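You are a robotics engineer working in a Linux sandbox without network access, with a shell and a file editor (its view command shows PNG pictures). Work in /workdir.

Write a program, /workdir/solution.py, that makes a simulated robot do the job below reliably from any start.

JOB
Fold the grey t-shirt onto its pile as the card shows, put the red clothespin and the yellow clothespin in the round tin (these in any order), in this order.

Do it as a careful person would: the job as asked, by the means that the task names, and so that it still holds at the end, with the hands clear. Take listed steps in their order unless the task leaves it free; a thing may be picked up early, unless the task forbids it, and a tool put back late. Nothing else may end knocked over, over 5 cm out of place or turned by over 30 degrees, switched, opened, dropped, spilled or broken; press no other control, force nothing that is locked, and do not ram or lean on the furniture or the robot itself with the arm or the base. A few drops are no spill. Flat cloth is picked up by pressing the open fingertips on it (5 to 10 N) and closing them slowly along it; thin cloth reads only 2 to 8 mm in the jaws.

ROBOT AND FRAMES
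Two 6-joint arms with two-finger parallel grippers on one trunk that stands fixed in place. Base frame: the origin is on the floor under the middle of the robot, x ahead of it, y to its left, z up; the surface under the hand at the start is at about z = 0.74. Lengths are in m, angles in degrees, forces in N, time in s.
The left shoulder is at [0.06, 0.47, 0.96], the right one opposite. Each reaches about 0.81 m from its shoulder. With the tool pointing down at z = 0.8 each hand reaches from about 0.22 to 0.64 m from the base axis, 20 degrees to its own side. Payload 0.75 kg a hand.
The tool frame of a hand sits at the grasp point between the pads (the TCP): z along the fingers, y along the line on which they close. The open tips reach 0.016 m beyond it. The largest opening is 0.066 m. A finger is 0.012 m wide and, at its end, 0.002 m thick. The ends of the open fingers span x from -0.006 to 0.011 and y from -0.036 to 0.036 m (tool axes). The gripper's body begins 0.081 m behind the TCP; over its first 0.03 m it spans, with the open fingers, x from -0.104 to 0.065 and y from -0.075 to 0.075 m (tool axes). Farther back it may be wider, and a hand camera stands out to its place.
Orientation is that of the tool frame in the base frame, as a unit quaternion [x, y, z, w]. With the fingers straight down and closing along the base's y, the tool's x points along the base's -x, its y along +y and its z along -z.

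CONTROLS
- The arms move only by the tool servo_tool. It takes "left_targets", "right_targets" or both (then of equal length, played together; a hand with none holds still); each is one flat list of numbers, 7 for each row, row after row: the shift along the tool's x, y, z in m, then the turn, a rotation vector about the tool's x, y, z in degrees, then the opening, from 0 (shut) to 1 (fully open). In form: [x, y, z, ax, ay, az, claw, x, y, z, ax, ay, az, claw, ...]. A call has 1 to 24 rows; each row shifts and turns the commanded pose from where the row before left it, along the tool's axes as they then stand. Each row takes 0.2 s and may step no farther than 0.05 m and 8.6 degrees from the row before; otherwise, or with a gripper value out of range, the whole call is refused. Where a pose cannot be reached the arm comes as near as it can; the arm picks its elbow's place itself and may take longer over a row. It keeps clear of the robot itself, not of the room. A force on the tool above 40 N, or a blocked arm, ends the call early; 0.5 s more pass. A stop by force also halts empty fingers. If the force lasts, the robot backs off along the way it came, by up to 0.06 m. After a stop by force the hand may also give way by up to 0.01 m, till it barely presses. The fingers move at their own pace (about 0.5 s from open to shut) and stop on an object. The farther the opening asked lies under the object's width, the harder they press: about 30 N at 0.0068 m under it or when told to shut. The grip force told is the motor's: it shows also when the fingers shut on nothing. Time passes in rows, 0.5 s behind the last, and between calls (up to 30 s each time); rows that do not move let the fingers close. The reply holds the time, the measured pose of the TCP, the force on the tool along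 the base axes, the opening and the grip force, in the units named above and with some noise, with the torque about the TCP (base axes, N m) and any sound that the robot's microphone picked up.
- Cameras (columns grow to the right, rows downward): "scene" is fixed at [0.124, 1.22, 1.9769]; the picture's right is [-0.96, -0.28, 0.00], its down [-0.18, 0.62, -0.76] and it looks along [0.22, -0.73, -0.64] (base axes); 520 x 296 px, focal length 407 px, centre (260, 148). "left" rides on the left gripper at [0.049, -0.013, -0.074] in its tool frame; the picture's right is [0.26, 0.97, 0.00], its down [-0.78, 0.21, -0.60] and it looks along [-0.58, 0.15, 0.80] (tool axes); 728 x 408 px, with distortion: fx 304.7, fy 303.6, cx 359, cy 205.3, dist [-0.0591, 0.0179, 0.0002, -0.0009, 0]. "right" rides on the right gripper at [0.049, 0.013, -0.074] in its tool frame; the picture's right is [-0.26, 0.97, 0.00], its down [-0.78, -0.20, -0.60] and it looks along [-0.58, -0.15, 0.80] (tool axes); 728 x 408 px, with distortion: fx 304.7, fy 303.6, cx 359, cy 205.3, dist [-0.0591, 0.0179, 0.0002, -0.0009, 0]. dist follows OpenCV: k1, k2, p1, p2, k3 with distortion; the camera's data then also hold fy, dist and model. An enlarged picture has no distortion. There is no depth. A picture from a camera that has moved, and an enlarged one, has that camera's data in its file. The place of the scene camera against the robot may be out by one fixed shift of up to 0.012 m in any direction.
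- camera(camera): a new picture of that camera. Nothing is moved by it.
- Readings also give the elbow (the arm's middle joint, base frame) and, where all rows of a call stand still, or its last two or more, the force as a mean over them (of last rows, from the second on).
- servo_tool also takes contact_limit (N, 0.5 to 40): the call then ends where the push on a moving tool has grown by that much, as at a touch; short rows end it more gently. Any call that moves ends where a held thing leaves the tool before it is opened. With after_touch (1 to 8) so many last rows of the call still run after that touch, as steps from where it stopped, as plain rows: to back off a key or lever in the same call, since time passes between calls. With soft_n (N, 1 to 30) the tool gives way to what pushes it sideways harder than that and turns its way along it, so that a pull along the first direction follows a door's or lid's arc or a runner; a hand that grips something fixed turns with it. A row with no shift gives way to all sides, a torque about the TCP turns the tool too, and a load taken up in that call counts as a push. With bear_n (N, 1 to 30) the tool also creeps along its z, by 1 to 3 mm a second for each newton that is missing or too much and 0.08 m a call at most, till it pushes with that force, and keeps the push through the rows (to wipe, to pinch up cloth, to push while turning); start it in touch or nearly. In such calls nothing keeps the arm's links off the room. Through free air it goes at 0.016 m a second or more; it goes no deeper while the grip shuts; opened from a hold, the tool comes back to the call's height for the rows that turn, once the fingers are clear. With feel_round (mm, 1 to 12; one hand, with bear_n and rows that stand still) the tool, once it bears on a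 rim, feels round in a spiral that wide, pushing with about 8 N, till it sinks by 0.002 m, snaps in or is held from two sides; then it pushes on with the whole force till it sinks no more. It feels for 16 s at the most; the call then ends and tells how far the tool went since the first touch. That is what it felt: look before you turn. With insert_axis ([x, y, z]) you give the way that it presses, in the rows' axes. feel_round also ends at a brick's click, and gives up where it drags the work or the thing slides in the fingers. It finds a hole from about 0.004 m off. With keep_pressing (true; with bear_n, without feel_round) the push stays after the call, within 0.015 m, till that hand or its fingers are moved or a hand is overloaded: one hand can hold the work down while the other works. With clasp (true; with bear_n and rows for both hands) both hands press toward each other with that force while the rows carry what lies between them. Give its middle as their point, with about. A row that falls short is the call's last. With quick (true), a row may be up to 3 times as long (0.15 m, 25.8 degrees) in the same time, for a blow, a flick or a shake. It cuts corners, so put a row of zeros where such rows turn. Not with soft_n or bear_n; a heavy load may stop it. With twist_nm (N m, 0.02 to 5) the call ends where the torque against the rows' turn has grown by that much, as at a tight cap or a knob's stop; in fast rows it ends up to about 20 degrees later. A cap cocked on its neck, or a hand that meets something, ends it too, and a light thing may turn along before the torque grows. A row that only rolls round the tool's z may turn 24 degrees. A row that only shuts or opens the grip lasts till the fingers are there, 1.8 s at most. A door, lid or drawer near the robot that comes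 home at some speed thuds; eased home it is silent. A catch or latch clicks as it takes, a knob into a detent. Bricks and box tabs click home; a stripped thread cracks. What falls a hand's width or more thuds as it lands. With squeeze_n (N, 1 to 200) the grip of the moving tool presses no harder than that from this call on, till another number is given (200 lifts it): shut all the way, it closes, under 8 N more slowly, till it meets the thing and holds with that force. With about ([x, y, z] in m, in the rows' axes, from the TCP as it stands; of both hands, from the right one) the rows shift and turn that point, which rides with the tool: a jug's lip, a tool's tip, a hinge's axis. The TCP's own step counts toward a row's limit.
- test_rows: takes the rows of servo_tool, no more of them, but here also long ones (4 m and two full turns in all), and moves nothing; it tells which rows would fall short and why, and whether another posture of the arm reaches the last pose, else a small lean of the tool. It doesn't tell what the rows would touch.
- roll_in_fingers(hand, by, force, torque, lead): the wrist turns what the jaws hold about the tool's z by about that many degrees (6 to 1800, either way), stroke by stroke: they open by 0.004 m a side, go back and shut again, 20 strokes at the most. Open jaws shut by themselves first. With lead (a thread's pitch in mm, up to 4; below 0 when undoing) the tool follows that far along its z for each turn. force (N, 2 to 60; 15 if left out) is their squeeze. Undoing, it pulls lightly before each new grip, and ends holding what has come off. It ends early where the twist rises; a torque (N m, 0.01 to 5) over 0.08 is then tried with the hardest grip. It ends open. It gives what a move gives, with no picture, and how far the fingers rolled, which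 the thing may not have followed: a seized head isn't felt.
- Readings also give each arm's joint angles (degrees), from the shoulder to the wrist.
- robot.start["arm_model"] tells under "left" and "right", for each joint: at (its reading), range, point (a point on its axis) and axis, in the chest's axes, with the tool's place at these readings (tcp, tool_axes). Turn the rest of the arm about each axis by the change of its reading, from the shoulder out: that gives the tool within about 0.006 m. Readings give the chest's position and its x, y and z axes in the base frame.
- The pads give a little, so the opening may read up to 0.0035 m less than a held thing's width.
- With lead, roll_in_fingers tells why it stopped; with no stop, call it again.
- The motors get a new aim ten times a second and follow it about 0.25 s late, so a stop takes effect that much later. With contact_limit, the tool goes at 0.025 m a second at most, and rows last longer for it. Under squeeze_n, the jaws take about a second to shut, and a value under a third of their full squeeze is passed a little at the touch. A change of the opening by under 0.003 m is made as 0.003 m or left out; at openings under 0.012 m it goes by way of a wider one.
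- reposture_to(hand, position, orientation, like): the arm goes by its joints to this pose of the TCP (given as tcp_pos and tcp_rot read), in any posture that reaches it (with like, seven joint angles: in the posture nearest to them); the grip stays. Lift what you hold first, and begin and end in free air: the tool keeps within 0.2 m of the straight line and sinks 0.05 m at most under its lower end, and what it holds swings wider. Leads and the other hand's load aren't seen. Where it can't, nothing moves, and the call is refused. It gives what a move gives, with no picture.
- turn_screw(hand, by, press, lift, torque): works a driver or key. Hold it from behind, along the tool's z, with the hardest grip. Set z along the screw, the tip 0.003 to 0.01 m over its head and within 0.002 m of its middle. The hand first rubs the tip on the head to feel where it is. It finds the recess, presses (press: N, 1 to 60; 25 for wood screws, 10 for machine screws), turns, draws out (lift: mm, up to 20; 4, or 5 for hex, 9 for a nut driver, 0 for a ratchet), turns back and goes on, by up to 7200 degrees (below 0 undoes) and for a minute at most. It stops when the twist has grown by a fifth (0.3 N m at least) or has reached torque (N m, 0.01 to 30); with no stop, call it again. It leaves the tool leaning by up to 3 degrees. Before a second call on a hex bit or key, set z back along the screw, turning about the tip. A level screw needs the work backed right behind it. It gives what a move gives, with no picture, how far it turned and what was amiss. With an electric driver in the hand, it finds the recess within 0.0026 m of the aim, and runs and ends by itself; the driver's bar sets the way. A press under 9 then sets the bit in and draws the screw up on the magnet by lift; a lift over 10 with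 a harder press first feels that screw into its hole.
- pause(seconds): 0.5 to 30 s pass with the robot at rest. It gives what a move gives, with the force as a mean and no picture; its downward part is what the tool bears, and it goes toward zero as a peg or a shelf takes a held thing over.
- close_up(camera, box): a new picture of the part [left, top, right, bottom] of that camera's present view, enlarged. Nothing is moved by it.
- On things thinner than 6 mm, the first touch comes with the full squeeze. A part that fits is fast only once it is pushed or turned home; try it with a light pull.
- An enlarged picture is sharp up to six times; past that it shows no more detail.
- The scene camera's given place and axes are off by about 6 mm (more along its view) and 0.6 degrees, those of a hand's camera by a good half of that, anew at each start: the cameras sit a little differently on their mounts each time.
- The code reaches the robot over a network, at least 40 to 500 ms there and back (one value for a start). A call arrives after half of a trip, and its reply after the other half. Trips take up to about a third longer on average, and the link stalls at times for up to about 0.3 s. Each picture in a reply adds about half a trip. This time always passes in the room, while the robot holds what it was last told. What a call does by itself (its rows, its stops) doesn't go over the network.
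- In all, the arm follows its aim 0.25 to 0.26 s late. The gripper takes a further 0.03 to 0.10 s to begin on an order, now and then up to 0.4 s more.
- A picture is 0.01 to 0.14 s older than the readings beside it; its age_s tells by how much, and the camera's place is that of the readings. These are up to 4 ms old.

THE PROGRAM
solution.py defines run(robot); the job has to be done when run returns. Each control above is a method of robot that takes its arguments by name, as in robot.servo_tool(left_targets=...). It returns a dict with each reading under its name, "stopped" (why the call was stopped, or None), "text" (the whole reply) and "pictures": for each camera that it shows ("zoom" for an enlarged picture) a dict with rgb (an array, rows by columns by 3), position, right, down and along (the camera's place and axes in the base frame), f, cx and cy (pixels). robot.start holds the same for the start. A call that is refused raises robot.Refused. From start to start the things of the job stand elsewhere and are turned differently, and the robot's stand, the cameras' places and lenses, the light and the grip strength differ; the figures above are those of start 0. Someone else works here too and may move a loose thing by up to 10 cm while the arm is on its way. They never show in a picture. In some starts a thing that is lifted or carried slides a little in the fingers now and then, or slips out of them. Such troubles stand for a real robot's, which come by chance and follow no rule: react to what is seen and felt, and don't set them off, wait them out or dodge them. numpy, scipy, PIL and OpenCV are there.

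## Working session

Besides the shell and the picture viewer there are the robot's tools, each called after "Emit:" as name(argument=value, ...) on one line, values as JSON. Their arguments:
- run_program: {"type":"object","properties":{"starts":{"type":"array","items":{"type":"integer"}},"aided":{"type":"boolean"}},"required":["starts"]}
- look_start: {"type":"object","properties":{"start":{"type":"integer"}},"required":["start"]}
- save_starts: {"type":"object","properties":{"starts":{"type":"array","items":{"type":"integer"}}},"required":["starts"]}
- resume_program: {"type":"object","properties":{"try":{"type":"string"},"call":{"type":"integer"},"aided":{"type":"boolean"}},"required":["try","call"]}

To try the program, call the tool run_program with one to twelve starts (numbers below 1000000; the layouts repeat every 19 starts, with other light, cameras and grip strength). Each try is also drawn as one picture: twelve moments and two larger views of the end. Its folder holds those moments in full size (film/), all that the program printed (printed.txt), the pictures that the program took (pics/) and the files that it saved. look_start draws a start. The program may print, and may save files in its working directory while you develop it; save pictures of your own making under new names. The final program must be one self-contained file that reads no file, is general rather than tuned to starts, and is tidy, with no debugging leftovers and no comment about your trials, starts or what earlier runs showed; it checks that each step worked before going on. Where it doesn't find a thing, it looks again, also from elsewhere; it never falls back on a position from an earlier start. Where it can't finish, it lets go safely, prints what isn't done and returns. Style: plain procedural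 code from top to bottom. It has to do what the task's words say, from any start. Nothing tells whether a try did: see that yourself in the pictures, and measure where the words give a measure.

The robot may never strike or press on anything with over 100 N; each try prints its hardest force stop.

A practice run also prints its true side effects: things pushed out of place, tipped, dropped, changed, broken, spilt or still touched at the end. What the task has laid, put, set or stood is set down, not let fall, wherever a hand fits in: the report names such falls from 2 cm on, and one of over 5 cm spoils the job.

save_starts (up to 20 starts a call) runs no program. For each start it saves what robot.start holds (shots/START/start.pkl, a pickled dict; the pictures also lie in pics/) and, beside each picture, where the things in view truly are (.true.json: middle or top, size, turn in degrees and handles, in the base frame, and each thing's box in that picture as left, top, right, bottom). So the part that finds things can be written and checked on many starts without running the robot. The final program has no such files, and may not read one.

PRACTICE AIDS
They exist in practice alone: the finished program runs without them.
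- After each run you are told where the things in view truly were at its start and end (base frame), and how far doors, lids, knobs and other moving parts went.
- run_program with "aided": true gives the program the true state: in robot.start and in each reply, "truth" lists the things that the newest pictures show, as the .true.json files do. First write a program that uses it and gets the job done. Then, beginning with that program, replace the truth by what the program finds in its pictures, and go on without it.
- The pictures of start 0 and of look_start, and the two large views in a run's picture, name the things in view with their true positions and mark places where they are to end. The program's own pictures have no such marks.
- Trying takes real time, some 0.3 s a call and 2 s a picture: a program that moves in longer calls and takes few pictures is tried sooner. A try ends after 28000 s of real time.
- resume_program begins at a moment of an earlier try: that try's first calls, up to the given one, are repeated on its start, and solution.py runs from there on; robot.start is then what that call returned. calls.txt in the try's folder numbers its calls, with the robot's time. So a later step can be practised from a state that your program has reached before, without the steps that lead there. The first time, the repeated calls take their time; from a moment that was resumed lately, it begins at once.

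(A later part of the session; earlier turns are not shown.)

Emit:
run_program(starts=[41,50,57,59,61,62,65,66,68,71,73,75])

```text
start 41: the program ran to its end; ended at 707 s after 322 calls; force stops 0; side effects: none; picture: runs/030_start41/film.png
truly, at the start (base frame, m): grey t-shirt middle [0.562, -0.346, 0.766], its own corners (two of the hem, then the upper outer ends) [[0.503, -0.352, 0.746], [0.542, -0.315, 0.742], [0.562, -0.381, 0.741], [0.604, -0.206, 0.747]], the middle of its top edge [0.612, -0.321, 0.742], 20% lying open; red clothespin middle [0.37, -0.082, 0.745], turned 146.0 degrees; tin top [0.524, -0.007, 0.744], turned -113.0 degrees; yellow clothespin middle [0.512, 0.132, 0.745], turned 173.0 degrees; round tin middle [0.524, -0.007, 0.765], turned -113.0 degrees; folded grey t-shirt middle [0.433, -0.616, 0.771], turned -65.0 degrees; folded grey t-shirt middle [0.43, -0.613, 0.75], turned -68.0 degrees
truly, at the end (base frame, m): grey t-shirt middle [0.421, -0.618, 0.796], its own corners (two of the hem, then the upper outer ends) [[0.466, -0.567, 0.784], [0.523, -0.606, 0.791], [0.447, -0.553, 0.801], [0.449, -0.652, 0.794]], the middle of its top edge [0.541, -0.55, 0.775], 27% lying open; red clothespin middle [0.526, -0.024, 0.749], turned 72.0 degrees; tin top [0.527, -0.019, 0.744], turned -121.0 degrees; yellow clothespin middle [0.531, -0.02, 0.76], turned -115.0 degrees; round tin middle [0.527, -0.019, 0.765], turned -121.0 degrees

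start 50: the program ran to its end; ended at 678 s after 315 calls; force stops 1, the hardest at 40 N; side effects: none; picture: runs/030_start50/film.png
truly, at the start (base frame, m): grey t-shirt middle [0.509, -0.125, 0.766], its own corners (two of the hem, then the upper outer ends) [[0.449, -0.123, 0.746], [0.493, -0.091, 0.742], [0.504, -0.16, 0.741], [0.569, 0.008, 0.747]], the middle of its top edge [0.561, -0.108, 0.742], 20% lying open; red clothespin middle [0.337, 0.134, 0.745], turned -138.0 degrees; tin top [0.53, 0.222, 0.744], turned -105.0 degrees; yellow clothespin middle [0.326, 0.21, 0.745], turned -6.0 degrees; round tin middle [0.53, 0.222, 0.765], turned -105.0 degrees
truly, at the end (base frame, m): grey t-shirt middle [0.396, -0.515, 0.795], its own corners (two of the hem, then the upper outer ends) [[0.469, -0.466, 0.788], [0.5, -0.531, 0.786], [0.439, -0.459, 0.801], [0.423, -0.545, 0.79]], the middle of its top edge [0.522, -0.459, 0.783], 28% lying open; red clothespin middle [0.527, 0.226, 0.749], turned -140.0 degrees; tin top [0.526, 0.224, 0.744], turned -98.0 degrees; yellow clothespin middle [0.527, 0.225, 0.76], turned -5.0 degrees; round tin middle [0.526, 0.224, 0.765], turned -98.0 degrees; mug middle [0.83, 0.39, 0.787], turned -90.0 degrees

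start 57: the program ran to its end; ended at 648 s after 307 calls; force stops 0; side effects: none; picture: runs/030_start57/film.png
truly, at the start (base frame, m): grey t-shirt middle [0.518, -0.031, 0.766], its own corners (two of the hem, then the upper outer ends) [[0.459, -0.032, 0.746], [0.501, 0.002, 0.742], [0.515, -0.066, 0.741], [0.571, 0.105, 0.747]], the middle of its top edge [0.57, -0.011, 0.742], 20% lying open; red clothespin middle [0.389, 0.09, 0.745], turned 71.0 degrees; tin top [0.56, 0.301, 0.744], turned -118.0 degrees; yellow clothespin middle [0.484, 0.137, 0.745], turned -85.0 degrees; round tin middle [0.56, 0.301, 0.765], turned -118.0 degrees
truly, at the end (base frame, m): grey t-shirt middle [0.389, -0.48, 0.794], its own corners (two of the hem, then the upper outer ends) [[0.493, -0.455, 0.786], [0.49, -0.558, 0.784], [0.439, -0.439, 0.804], [0.374, -0.518, 0.786]], the middle of its top edge [0.526, -0.47, 0.783], 28% lying open; red clothespin middle [0.57, 0.308, 0.749], turned 72.0 degrees; tin top [0.566, 0.306, 0.744], turned -110.0 degrees; yellow clothespin middle [0.567, 0.307, 0.76], turned -84.0 degrees; round tin middle [0.566, 0.306, 0.765], turned -110.0 degrees; mug middle [0.88, 0.44, 0.787], turned -90.0 degrees

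start 59: the program ran to its end; ended at 602 s after 316 calls; force stops 0; side effects: none; picture: runs/030_start59/film.png
truly, at the start (base frame, m): grey t-shirt middle [0.495, -0.274, 0.766], its own corners (two of the hem, then the upper outer ends) [[0.436, -0.276, 0.746], [0.477, -0.242, 0.742], [0.492, -0.309, 0.741], [0.547, -0.138, 0.747]], the middle of its top edge [0.547, -0.253, 0.742], 21% lying open; red clothespin middle [0.245, 0.158, 0.745], turned -81.0 degrees; tin top [0.387, 0.241, 0.744], turned -25.0 degrees; yellow clothespin middle [0.369, -0.013, 0.745], turned 39.0 degrees; round tin middle [0.387, 0.241, 0.765], turned -25.0 degrees
truly, at the end (base frame, m): grey t-shirt middle [0.448, -0.684, 0.795], its own corners (two of the hem, then the upper outer ends) [[0.495, -0.623, 0.786], [0.555, -0.674, 0.789], [0.477, -0.616, 0.798], [0.484, -0.715, 0.787]], the middle of its top edge [0.572, -0.614, 0.781], 28% lying open; red clothespin middle [0.39, 0.24, 0.749], turned 142.0 degrees; tin top [0.387, 0.242, 0.744], turned -31.0 degrees; yellow clothespin middle [0.388, 0.24, 0.76], turned 37.0 degrees; round tin middle [0.387, 0.242, 0.765], turned -31.0 degrees; folded grey t-shirt middle [0.466, -0.678, 0.771], turned -66.0 degrees; folded grey t-shirt middle [0.463, -0.674, 0.75], turned -69.0 degrees

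start 61: the program ran to its end; ended at 1219 s after 473 calls; force stops 2, the hardest at 40 N; side effects: none; picture: runs/030_start61/film.png
truly, at the start (base frame, m): grey t-shirt middle [0.553, -0.329, 0.766], its own corners (two of the hem, then the upper outer ends) [[0.497, -0.352, 0.746], [0.524, -0.305, 0.742], [0.562, -0.363, 0.741], [0.552, -0.183, 0.747]], the middle of its top edge [0.593, -0.291, 0.742], 20% lying open; red clothespin middle [0.349, 0.113, 0.745], turned 78.0 degrees; tin top [0.525, 0.018, 0.744], turned -124.0 degrees; yellow clothespin middle [0.42, -0.115, 0.745], turned -172.0 degrees; round tin middle [0.525, 0.018, 0.765], turned -124.0 degrees
truly, at the end (base frame, m): grey t-shirt middle [0.397, -0.705, 0.796], its own corners (two of the hem, then the upper outer ends) [[0.478, -0.655, 0.787], [0.478, -0.739, 0.784], [0.457, -0.656, 0.809], [0.411, -0.745, 0.79]], the middle of its top edge [0.536, -0.696, 0.773], 27% lying open; red clothespin middle [0.525, 0.005, 0.749], turned 57.0 degrees; tin top [0.524, 0.003, 0.744], turned -133.0 degrees; yellow clothespin middle [0.315, -0.469, 0.745], turned 97.0 degrees; round tin middle [0.524, 0.003, 0.765], turned -133.0 degrees; folded grey t-shirt middle [0.408, -0.713, 0.771], turned -83.0 degrees; folded grey t-shirt middle [0.409, -0.704, 0.75], turned -85.0 degrees
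The yellow clothespin is not in the tin.

start 62: the program ran to its end; ended at 686 s after 341 calls; force stops 1, the hardest at 40 N; side effects: none; picture: runs/030_start62/film.png
truly, at the start (base frame, m): grey t-shirt middle [0.393, -0.339, 0.766], its own corners (two of the hem, then the upper outer ends) [[0.349, -0.379, 0.746], [0.358, -0.326, 0.742], [0.414, -0.367, 0.741], [0.342, -0.202, 0.747]], the middle of its top edge [0.418, -0.289, 0.742], 20% lying open; red clothespin middle [0.3, 0.171, 0.745], turned -67.0 degrees; tin top [0.541, 0.054, 0.744], turned -85.0 degrees; yellow clothespin middle [0.284, 0.062, 0.745], turned 93.0 degrees; round tin middle [0.541, 0.054, 0.765], turned -85.0 degrees
truly, at the end (base frame, m): grey t-shirt middle [0.428, -0.624, 0.794], its own corners (two of the hem, then the upper outer ends) [[0.53, -0.615, 0.795], [0.512, -0.714, 0.783], [0.491, -0.595, 0.807], [0.437, -0.66, 0.786]], the middle of its top edge [0.562, -0.635, 0.778], 29% lying open; red clothespin middle [0.547, 0.063, 0.749], turned -50.0 degrees; tin top [0.543, 0.059, 0.744], turned -77.0 degrees; yellow clothespin middle [0.549, 0.062, 0.76], turned 153.0 degrees; round tin middle [0.543, 0.059, 0.765], turned -77.0 degrees; folded grey t-shirt middle [0.435, -0.629, 0.771], turned -100.0 degrees; folded grey t-shirt middle [0.433, -0.632, 0.75], turned -102.0 degrees; mug middle [0.83, 0.19, 0.787], turned -90.0 degrees

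start 65: the program ran to its end; ended at 891 s after 389 calls; force stops 1, the hardest at 44 N; side effects: none; picture: runs/030_start65/film.png
truly, at the start (base frame, m): grey t-shirt middle [0.418, -0.226, 0.766], its own corners (two of the hem, then the upper outer ends) [[0.362, -0.248, 0.746], [0.389, -0.202, 0.742], [0.427, -0.26, 0.741], [0.418, -0.08, 0.747]], the middle of its top edge [0.458, -0.189, 0.742], 20% lying open; red clothespin middle [0.341, 0.11, 0.745], turned 111.0 degrees; tin top [0.547, 0.176, 0.744], turned 56.0 degrees; yellow clothespin middle [0.283, 0.031, 0.745], turned 107.0 degrees; round tin middle [0.547, 0.176, 0.765], turned 56.0 degrees; folded grey t-shirt middle [0.395, -0.558, 0.771], turned -88.0 degrees
truly, at the end (base frame, m): grey t-shirt middle [0.374, -0.551, 0.795], its own corners (two of the hem, then the upper outer ends) [[0.456, -0.485, 0.783], [0.48, -0.622, 0.784], [0.42, -0.513, 0.807], [0.382, -0.557, 0.799]], the middle of its top edge [0.517, -0.543, 0.782], 29% lying open; red clothespin middle [0.544, 0.185, 0.749], turned 101.0 degrees; tin top [0.54, 0.18, 0.744], turned 52.0 degrees; yellow clothespin middle [0.545, 0.182, 0.76], turned 108.0 degrees; round tin middle [0.54, 0.18, 0.765], turned 52.0 degrees; folded grey t-shirt middle [0.395, -0.558, 0.771], turned -88.0 degrees; folded grey t-shirt middle [0.392, -0.554, 0.75], turned -90.0 degrees; mug middle [0.83, 0.29, 0.787], turned -90.0 degrees

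start 66: the program ran to its end; ended at 771 s after 345 calls; force stops 0; side effects: none; picture: runs/030_start66/film.png
truly, at the start (base frame, m): grey t-shirt middle [0.545, -0.155, 0.766], its own corners (two of the hem, then the upper outer ends) [[0.502, -0.196, 0.746], [0.51, -0.143, 0.742], [0.566, -0.183, 0.741], [0.491, -0.019, 0.747]], the middle of its top edge [0.569, -0.105, 0.742], 21% lying open; red clothespin middle [0.351, -0.019, 0.745], turned -1.0 degrees; tin top [0.588, 0.106, 0.744], turned -57.0 degrees; yellow clothespin middle [0.318, 0.235, 0.745], turned 120.0 degrees; round tin middle [0.588, 0.106, 0.765], turned -57.0 degrees
truly, at the end (base frame, m): grey t-shirt middle [0.469, -0.527, 0.794], its own corners (two of the hem, then the upper outer ends) [[0.563, -0.538, 0.786], [0.542, -0.582, 0.786], [0.533, -0.499, 0.8], [0.474, -0.566, 0.789]], the middle of its top edge [0.602, -0.56, 0.783], 28% lying open; red clothespin middle [0.594, 0.112, 0.749], turned 132.0 degrees; tin top [0.589, 0.11, 0.744], turned -53.0 degrees; yellow clothespin middle [0.595, 0.115, 0.76], turned 134.0 degrees; round tin middle [0.589, 0.11, 0.765], turned -53.0 degrees; folded grey t-shirt middle [0.493, -0.536, 0.771], turned -107.0 degrees; folded grey t-shirt middle [0.492, -0.533, 0.75], turned -109.0 degrees

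start 68: the program ran to its end; ended at 717 s after 328 calls; force stops 1, the hardest at 44 N; side effects: none; picture: runs/030_start68/film.png
truly, at the start (base frame, m): grey t-shirt middle [0.633, -0.266, 0.766], its own corners (two of the hem, then the upper outer ends) [[0.584, -0.3, 0.746], [0.6, -0.248, 0.742], [0.65, -0.297, 0.741], [0.602, -0.123, 0.747]], the middle of its top edge [0.665, -0.22, 0.742], 20% lying open; red clothespin middle [0.403, 0.067, 0.745], turned 99.0 degrees; yellow clothespin middle [0.305, 0.034, 0.745], turned -60.0 degrees; folded grey t-shirt middle [0.492, -0.518, 0.771], turned -72.0 degrees; folded grey t-shirt middle [0.49, -0.509, 0.75], turned -75.0 degrees; round tin middle [0.675, 0.165, 0.765], turned -56.0 degrees
truly, at the end (base frame, m): grey t-shirt middle [0.476, -0.518, 0.795], its own corners (two of the hem, then the upper outer ends) [[0.555, -0.415, 0.783], [0.584, -0.515, 0.789], [0.513, -0.466, 0.801], [0.482, -0.557, 0.787]], the middle of its top edge [0.601, -0.47, 0.783], 28% lying open; red clothespin middle [0.673, 0.169, 0.751], turned 146.0 degrees; tin top [0.669, 0.18, 0.744], turned -65.0 degrees; yellow clothespin middle [0.657, 0.183, 0.759], turned -29.0 degrees; round tin middle [0.669, 0.18, 0.765], turned -65.0 degrees; folded grey t-shirt middle [0.492, -0.518, 0.771], turned -72.0 degrees; folded grey t-shirt middle [0.49, -0.509, 0.75], turned -75.0 degrees; mug middle [0.93, 0.29, 0.787], turned -90.0 degrees

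start 71: the program ran to its end; ended at 667 s after 298 calls; force stops 0; side effects: none; picture: runs/030_start71/film.png
truly, at the start (base frame, m): grey t-shirt middle [0.493, -0.238, 0.766], its own corners (two of the hem, then the upper outer ends) [[0.441, -0.265, 0.746], [0.463, -0.217, 0.742], [0.506, -0.27, 0.741], [0.479, -0.092, 0.747]], the middle of its top edge [0.53, -0.196, 0.742], 20% lying open; red clothespin middle [0.515, -0.043, 0.745], turned -165.0 degrees; tin top [0.666, 0.17, 0.744], turned -109.0 degrees; yellow clothespin middle [0.482, 0.117, 0.745], turned 2.0 degrees
truly, at the end (base frame, m): grey t-shirt middle [0.447, -0.566, 0.795], its own corners (two of the hem, then the upper outer ends) [[0.542, -0.504, 0.784], [0.555, -0.629, 0.79], [0.492, -0.522, 0.807], [0.446, -0.594, 0.791]], the middle of its top edge [0.583, -0.558, 0.783], 29% lying open; red clothespin middle [0.652, 0.171, 0.749], turned 168.0 degrees; tin top [0.653, 0.171, 0.744], turned -109.0 degrees; yellow clothespin middle [0.65, 0.169, 0.76], turned -31.0 degrees; round tin middle [0.653, 0.171, 0.765], turned -109.0 degrees; folded grey t-shirt middle [0.464, -0.576, 0.771], turned -84.0 degrees; folded grey t-shirt middle [0.465, -0.569, 0.75], turned -87.0 degrees; mug middle [0.93, 0.29, 0.787], turned -90.0 degrees

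start 73: the program ran to its end; ended at 610 s after 273 calls; force stops 1, the hardest at 40 N; side effects: none; picture: runs/030_start73/film.png
truly, at the start (base frame, m): grey t-shirt middle [0.488, -0.128, 0.766], its own corners (two of the hem, then the upper outer ends) [[0.431, -0.146, 0.746], [0.461, -0.101, 0.742], [0.495, -0.162, 0.741], [0.5, 0.018, 0.747]], the middle of its top edge [0.531, -0.093, 0.742], 20% lying open; red clothespin middle [0.353, 0.315, 0.745], turned 38.0 degrees; tin top [0.597, 0.161, 0.744], turned -80.0 degrees; yellow clothespin middle [0.423, 0.178, 0.745], turned -116.0 degrees; round tin middle [0.597, 0.161, 0.765], turned -80.0 degrees
truly, at the end (base frame, m): grey t-shirt middle [0.538, -0.465, 0.796], its own corners (two of the hem, then the upper outer ends) [[0.634, -0.415, 0.786], [0.644, -0.532, 0.788], [0.577, -0.426, 0.809], [0.55, -0.474, 0.8]], the middle of its top edge [0.669, -0.457, 0.78], 27% lying open; red clothespin middle [0.598, 0.166, 0.749], turned -7.0 degrees; tin top [0.596, 0.166, 0.744], turned -77.0 degrees; yellow clothespin middle [0.599, 0.166, 0.76], turned -178.0 degrees; round tin middle [0.596, 0.166, 0.765], turned -77.0 degrees; folded grey t-shirt middle [0.545, -0.471, 0.771], turned -90.0 degrees; folded grey t-shirt middle [0.542, -0.469, 0.75], turned -93.0 degrees; mug middle [0.88, 0.34, 0.787], turned -90.0 degrees

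start 75: the program ran to its end; ended at 504 s after 263 calls; force stops 0; side effects: none; picture: runs/030_start75/film.png
truly, at the start (base frame, m): grey t-shirt middle [0.493, -0.131, 0.766], its own corners (two of the hem, then the upper outer ends) [[0.446, -0.168, 0.746], [0.459, -0.116, 0.742], [0.511, -0.16, 0.741], [0.451, 0.009, 0.747]], the middle of its top edge [0.521, -0.083, 0.742], 20% lying open; red clothespin middle [0.358, 0.235, 0.745], turned 57.0 degrees; tin top [0.57, 0.186, 0.744], turned -69.0 degrees; yellow clothespin middle [0.416, 0.139, 0.745], turned -12.0 degrees; round tin middle [0.57, 0.186, 0.765], turned -69.0 degrees
truly, at the end (base frame, m): grey t-shirt middle [0.386, -0.575, 0.795], its own corners (two of the hem, then the upper outer ends) [[0.468, -0.577, 0.784], [0.456, -0.672, 0.786], [0.442, -0.561, 0.805], [0.386, -0.615, 0.797]], the middle of its top edge [0.52, -0.607, 0.783], 30% lying open; red clothespin middle [0.573, 0.194, 0.749], turned 41.0 degrees; tin top [0.569, 0.192, 0.744], turned -72.0 degrees; yellow clothespin middle [0.573, 0.198, 0.76], turned -11.0 degrees; round tin middle [0.569, 0.192, 0.765], turned -72.0 degrees; mug middle [0.83, 0.39, 0.787], turned -90.0 degrees
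```

```bash
cd /workdir && cmp solution.py old/clean030.py && echo same; ls runs | grep 030; ls runs/030_start61; cat runs/030_start61/printed.txt; cat dev/replay.py; wc -l src/*.py
```

```text
same
030_start41
030_start50
030_start57
030_start59
030_start61
030_start62
030_start65
030_start66
030_start68
030_start71
030_start73
030_start75
calls.txt
film
film.png
pics
printed.txt
solution.py
The yellow clothespin is not in the tin.
# rebuild views from the pics/ of a run of the clean file
import json,glob,os,pickle,sys,numpy as np,cv2
exec(''.join(open(f).read()+'\n\n' for f in sorted(glob.glob('/workdir/src/[a-g]_*.py'))))
MOUNT={'left':(vec(0.049,-0.013,-0.074),np.array([[0.26,0.97,0],[-0.78,0.21,-0.6],[-0.58,0.15,0.8]]).T),
       'right':(vec(0.049,0.013,-0.074),np.array([[-0.26,0.97,0],[-0.78,-0.2,-0.6],[-0.58,-0.15,0.8]]).T)}
def ortho(M):
    u,_,v=np.linalg.svd(M); return u@v
def load(run,n,hand=None):
    f=glob.glob(f'/workdir/runs/{run}/pics/{n:03d}_*.png')[0]; kind=f.split('_')[-1][:-4]
    p=json.load(open(f[:-3]+'json')); p['rgb']=cv2.imread(f)[...,::-1].copy()
    hand=hand or (kind if kind!='zoom' else 'right')
    A=ortho(np.array([p['right'],p['down'],p['along']]).T); R=A@ortho(MOUNT[hand][1]).T
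    t=np.array(p['position'])-R@MOUNT[hand][0]
    clear=np.ones(p['rgb'].shape[:2],np.uint8)
    if kind=='zoom': p.update(fy=p['f'],dist=[0]*5)
    else:
        clear[:]=0; clear[3:-3,3:-3]=1; cv2.fillPoly(clear,[np.array(x) for x in FINGERS],0)
        if hand=='right': clear=clear[:,::-1].copy()
    return dict(hand=hand,picture=p,joints=joints_for(hand,t,R),clear=clear,other=(vec(0,0,5),np.eye(3)),tool=(t,R),n=n,kind=kind)
def numbers(run): return sorted(int(os.path.basename(f)[:3]) for f in glob.glob(f'/workdir/runs/{run}/pics/*.png') if not os.path.basename(f).startswith('000'))
def pair(views):
    for a,b in zip(views[::2],views[1::2]):
        for x,y in((a,b),(b,a)): x['other']=pose_of(y['hand'],y['joints']+S['errors'][y['hand']][:6])
def fresh():
    S.clear(); q=vec(0,0,90,0,80,0)
    S.update(sent={h:pose_of(h,q) for h in HANDS},aim={h:(None,None,1) for h in HANDS},errors={h:np.zeros(12) for h in HANDS})
def surveyed(run):
    fresh(); views=[load(run,n) for n in numbers(run)[:20]]
    cache=f'/workdir/runs/{run}/errors.pkl'
    if os.path.exists(cache): S['errors']=pickle.load(open(cache,'rb'))
    else:
        S['inl']=calibrate(views); pickle.dump(S['errors'],open(cache,'wb'))
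    pair(views); return views
def show(ims,name='a'):
    ims=[(np.dstack([i]*3)*255 if i.ndim==2 else i).clip(0,255).astype(np.uint8)[::-1,::-1,::-1] for i in ims]
    if len(ims)%2: ims.append(ims[0]*0)
    cv2.imwrite(f'/workdir/v/{name}.png',np.vstack([np.hstack(ims[i:i+2]) for i in range(0,len(ims),2)]))
  366 src/a_core.py
  331 src/b_see.py
  247 src/c_things.py
  137 src/d_cloth.py
  239 src/e_shirt.py
  305 src/f_pile.py
   32 src/g_run.py
 1657 total
```

```bash
cd /workdir && cat src/c_things.py src/g_run.py
```

```text
# ---------------------------------------------------------------- the tin and the clothespins

WORK_AREA = np.array([(0.1, -0.31), (0.6, -0.31), (0.72, -0.22), (0.72, 0.16), (0.58, 0.26), (0.1, 0.29)])


def opening(hand):
    return S["reply"][hand + "_opening"]


def height(hand):
    return fingertips(*where(hand))[2] - TABLE


def span(hand, xy):
    """Level distance from a shoulder."""
    return np.linalg.norm(np.asarray(xy)[..., :2] - SHOULDER[hand][:2], axis=-1)


def tips_at(xy, above, R, grip=None):
    """Waypoint with the fingertips so far above a place on the table."""
    return tcp_for(at(xy, TABLE + above), R), R, grip


def rise(hands, above):
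    """Take the hands straight up till the fingertips are at least so high."""
    low = {h: (S["aim"][h][0] + (above - height(h)) * UP, None, None) for h in hands if height(h) < above - 0.02}
    if low:
        move(low)


def stand_back(hand):
    """Bring a hand out of the other one's way."""
    if SIDE[hand] * S["aim"][hand][0][1] < 0.36 or height(hand) < 0.12:
        rise([hand], 0.15)
        move({hand: (vec(0.3, 0.42 * SIDE[hand], 1.05), tool(90), 1.0)})


def obstacles(*ignored):
    blocked = ~S["table"] | S["tall"] | S["pile"]["mask"] | S["heap"]
    for name, (middle, _) in S["things"].items():
        if name not in ignored:
            blocked |= spot_of(middle, SIZE[name])
    return blocked


def look_for(name, hand):
    """Find a thing afresh: from close by, else from above, else from all round."""
    stand_back(other(hand))
    found = find_thing(look_at(hand, S["things"][name][0], 0.36), name)
    for postures in ([OVERVIEW], SURVEY[2:8]):
        if found is None:
            found = find_thing([view for q in postures for view in views_from(q)], name)
    if found is not None:
        S["things"][name] = found
    return found is not None


def missed_twice(start, R):
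    """Whether this grip at this place has been tried in vain more than once."""
    return sum(length(start - place) < 0.015 and np.sum(R * axes) > 2.88 for place, axes in S["misses"]) > 1


def plan_carry(name, goal, steepest=44, askew=12):
    """Hand, place of the grip against the thing's middle, and the tool's axes at both ends; or None.

    The tin is taken by its wall and keeps its heading; a clothespin is taken across its middle.
    """
    start, turn = S["things"][name]
    if name in PINS:
        grips = [(turn + side + off, 0) for side in (90, -90) for off in (0, -askew, askew)]
        swings, above = sorted(range(-180, 180, 15), key=abs), 0.0
    else:
        grips = [(closing, side) for closing in range(0, 360, 12) for side in (1, -1)]
        swings, above = [0], 0.025
    for tilt, lean in itertools.product((0, 8, 14), sorted(range(-28, steepest + 1, 4), key=abs)):
        plans = []
        for hand, (closing, side) in itertools.product(HANDS, grips):
            R = tipped(tool(closing, lean, closing - 90), tilt, 180)
            # Leaning pads meet the tin's wall behind their tips; they must meet it squarely, or it turns.
            offset = side * (TIN_RADIUS - 0.002) * toward(closing) + abs(side) * 0.011 * R[:2, 2]
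            first = tips_at(start + offset, above, R)[:2]
            if max(span(hand, start), span(hand, goal)) > 0.75 or missed_twice(start, R) \
                    or not (reaches(hand, *first) and clears_stand(*first)):
                continue
            for swing in swings:
                last = tips_at(goal + offset, above, spin(2, swing) @ R)[:2]
                if reaches(hand, *last) and clears_stand(*last):
                    rolls = joints_for(hand, *first)[5], joints_for(hand, *last)[5]
                    skew = abs(wrap(closing - turn - 90, 180)) if name in PINS else 0
                    cost = max(np.abs(rolls)) + abs(rolls[0] - rolls[1]) + 8 * skew + 200 * span(hand, goal)
                    plans.append((cost, hand, offset, R, last[1]))
                    break
        if plans:
            return min(plans, key=lambda plan: plan[0])[1:]
    return None


def lower_to(hand, xy, above, R, grip, rows=()):
    """Bring the fingertips down to a height over a place, making up for the arm's lag."""
    move({hand: tips_at(xy, above + 0.035, R)}, {hand: tips_at(xy, above + 0.02, R), "step": 0.015})
    p = tips_at(xy, above, R)[0] + np.clip(lag(hand), -0.012, 0.012)
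    return move({hand: (p, R, None), "step": 0.01}, {"rows": 1}, {hand: (None, None, grip)}, *rows)


def carry(name, goal, plan, drop=0.0, over=0.02):
    """Take a thing to a place, so far over the table, and set it down. Returns False if it got lost."""
    hand, offset, first, last = plan
    start = S["things"][name][0]
    above = 0.003 if name in PINS else TIN_RIM - TABLE - 0.022
    stand_back(other(hand))
    move({hand: tips_at(start + offset, 0.13, first, 0.7 if name in PINS else 0.6)})
    held = lower_to(hand, start + offset, above, first, 0.0) and (name not in PINS or opening(hand) > 0.006)
    if held:
        held = move({hand: tips_at(start + offset, above + over, first), "step": 0.02},
                    {hand: tips_at(goal + offset, above + over, last), "step": 0.03})
        held = held and (name not in PINS or opening(hand) > 0.006)
    if held:
        if over > 0.04:
            move({hand: tips_at(goal + offset + lag(hand)[:2], above + drop + 0.03, last), "step": 0.02})
        p = tips_at(goal + offset, above + drop - 0.003, last)[0] + np.clip(lag(hand), -0.01, 0.01)
        move({hand: (p, last, None), "step": 0.01}, {"rows": 2})
        S["things"][name] = goal, S["things"][name][1] + heading(last[:2, 1]) - heading(first[:2, 1])
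    else:
        S["misses"].append((start, first))
    p = S["aim"][hand][0]
    move({hand: (None, None, 0.38)}, {hand: (p + 0.07 * UP, None, None), "step": 0.025},
         {hand: (p + 0.14 * UP, None, 0.6)})
    return held


def way_to(name, goal, blocked):
    """The next place to take a thing to: the goal itself, or a corner or change of hands on the way."""
    start = S["things"][name][0]
    room = clearance(blocked)
    need = min(SIZE[name] + 0.015, value_at(room, start), value_at(room, goal)) - 0.003
    open_places = (room > SIZE[name] + 0.01) & (GRID[..., 0] > 0.28) & ~spot_of(start, 0.08)
    stops = np.vstack([goal, GRID[::10, ::10][open_places[::10, ::10]]])
    shares = np.linspace(0, 1, 25)[:, None, None]
    detour = np.arange(len(stops)) > 0
    cost = 0.1 * detour
    for end in (start, goal):
        tight = np.maximum(need - value_at(room, end + shares * (stops - end)).min(0), 0)
        stretch = np.min([np.maximum(span(h, stops), span(h, end)) + 0.1 * np.maximum(span(h, stops) - 0.6, 0) * detour
                          for h in HANDS], axis=0)
        cost = cost + np.linalg.norm(stops - end, axis=1) + (50 if name == "tin" else 0.5) * tight
        cost = cost + 2 * np.maximum(stretch - 0.6, 0) * np.where(detour, 1.5, 1) + 50 * np.maximum(stretch - 0.715, 0)
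    return stops[np.argmin(cost)]


def plan_leg_of(name, stop):
    """The place nearest to a stop that a thing can be carried to, and the plan; at a pinch it is taken askew."""
    start = S["things"][name][0]
    for askew in (12, 28, 44) if name in PINS else (0,):
        for end in np.linspace(stop, start, int(length(stop - start) / 0.015) + 3)[:-2]:
            plan = plan_carry(name, end, askew=askew)
            if plan is not None:
                return end, plan
    return stop, None


def nearer_hand(*places):
    return min(HANDS, key=lambda h: max(span(h, xy) for xy in places))


def bring(name, goal, near_enough=0.025):
    """Move a thing over the table to a place, leg by leg, looking at it before and after each."""
    hand = nearer_hand(S["things"][name][0], goal)
    for _ in range(8):
        if not look_for(name, hand):
            return False
        start = S["things"][name][0]
        if length(goal - start) < near_enough:
            return True
        blocked = obstacles(name)
        stop, plan = plan_leg_of(name, way_to(name, goal, blocked))
        if plan is None:
            return False
        hand = plan[0]
        line = start + np.linspace(0, 1, 25)[:, None] * (stop - start)
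        free = name == "tin" or value_at(clearance(blocked & S["table"]), line).min() > 0.04
        carry(name, stop, plan, over=0.02 if free else 0.11)
    return False


def parking_place(name, taken, *ignored):
    """A place for a thing that is well clear of the area that the shirt needs."""
    start, size = S["things"][name][0], SIZE[name]
    places = GRID[::5, ::5][np.all(GRID[::5, ::5] > (0.28, -0.81), axis=2)]
    aside = value_at(clearance(taken), places) - size
    room = value_at(clearance(obstacles(name, *ignored) & S["table"]), places) - size
    edge = value_at(clearance(~S["table"]), places) - size
    stretch = np.min([span(h, places) for h in HANDS], axis=0)
    direct = np.min([np.maximum(span(h, places), span(h, start)) for h in HANDS], axis=0) < 0.715
    score = (np.minimum(aside, 0.05) + 0.25 * np.minimum(aside, 0.1) + 2 * np.minimum(room, 0.03)
             + 4 * np.minimum(edge, 0.01) + 0.02 * direct + 0.015 * (places[:, 1] > 0.1)
             - 0.04 * np.linalg.norm(places - start, axis=1)
             - 0.3 * np.maximum(stretch - 0.62, 0) - 9 * np.maximum(stretch - 0.71, 0) - (stretch < 0.22))
    return places[np.argmax(score)]


def clear_work_area():
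    """Put the clothespins and the tin aside, so that the shirt can be spread."""
    taken = patch(WORK_AREA + (0, S["spot"][1])) | S["pile"]["mask"] | S["tall"]
    home = S["tin home"] = S["things"]["tin"][0]
    place = parking_place("tin", taken, *PINS)
    corner = way_to("tin", place, obstacles("tin", *PINS))
    lane = cv2.polylines(np.zeros(taken.shape, np.uint8), [cell_of([home, corner, place])], False, 1) > 0
    for pin in sorted(PINS, key=lambda pin: -S["things"][pin][0][1]):
        bring(pin, parking_place(pin, taken | grown(lane, TIN_RADIUS - 0.02) | spot_of(place, TIN_RADIUS), "tin"))
    if look_for("tin", nearer_hand(home)):
        S["tin home"] = S["things"]["tin"][0]
        bring("tin", place, 0.02)


def is_in_tin(pin):
    """Find the tin afresh and look down into it for a clothespin."""
    look_for("tin", nearer_hand(S["things"]["tin"][0]))
    middle = S["things"]["tin"][0]
    stand_back(other(nearer_hand(middle)))
    c = chart(look_at(nearer_hand(middle), middle, 0.36)[0], TIN_RIM)
    return area(c[pin] & c["seen"] & spot_of(middle, TIN_RADIUS)) > 0.0001


def put_in_tin(pin, onto):
    """Set a clothespin down in the tin, on a floor so high; it changes hands on the way if need be."""
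    for _ in range(8):
        if not look_for(pin, nearer_hand(S["things"][pin][0])):
            return is_in_tin(pin)
        plan = plan_carry(pin, S["things"]["tin"][0], steepest=28)
        if plan is None:
            bring(pin, handover_place(pin))
            continue
        if not look_for("tin", plan[0]) or not look_for(pin, plan[0]):
            continue
        plan = plan_carry(pin, S["things"]["tin"][0], steepest=28)
        if plan and carry(pin, S["things"]["tin"][0], plan, drop=onto, over=0.1) and is_in_tin(pin):
            return True
    return False


def handover_place(pin):
    """A free place for a clothespin from which the hand nearer to the tin can take it upright."""
    hand, start = nearer_hand(S["things"]["tin"][0]), S["things"][pin][0]
    places = GRID[::5, ::5][GRID[::5, ::5, 0] > 0.29]
    room = value_at(clearance(obstacles(pin)), places)
    cost = np.maximum(span(hand, places), span(nearer_hand(start), places)) + 5 * np.maximum(0.08 - room, 0)
    return places[np.argmin(cost + (np.linalg.norm(places - start, axis=1) < 0.04))]
# ---------------------------------------------------------------- the job

def do_job():
    missing = survey()
    if missing:
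        print("Nothing done; not found:", ", ".join(missing))
        return
    clear_work_area()
    if not fold_shirt():
        print("The shirt is not folded neatly onto its pile.")
    put_down()
    S["heap"] = S["pile"]["mask"]
    bring("tin", S["tin home"])
    onto = 0.004
    for pin in PINS:
        if put_in_tin(pin, onto):
            del S["things"][pin]
            onto += 0.011
        else:
            print("The", pin, "clothespin is not in the tin.")
    if not bring("tin", S["tin home"], near_enough=0.035):
        print("The tin is not back in its place.")


def run(robot):
    begin(robot)
    try:
        do_job()
    except robot.Refused as refusal:
        print("The job is not finished, as a call was refused:", refusal)
        put_down()
    rise(HANDS, 0.2)
```

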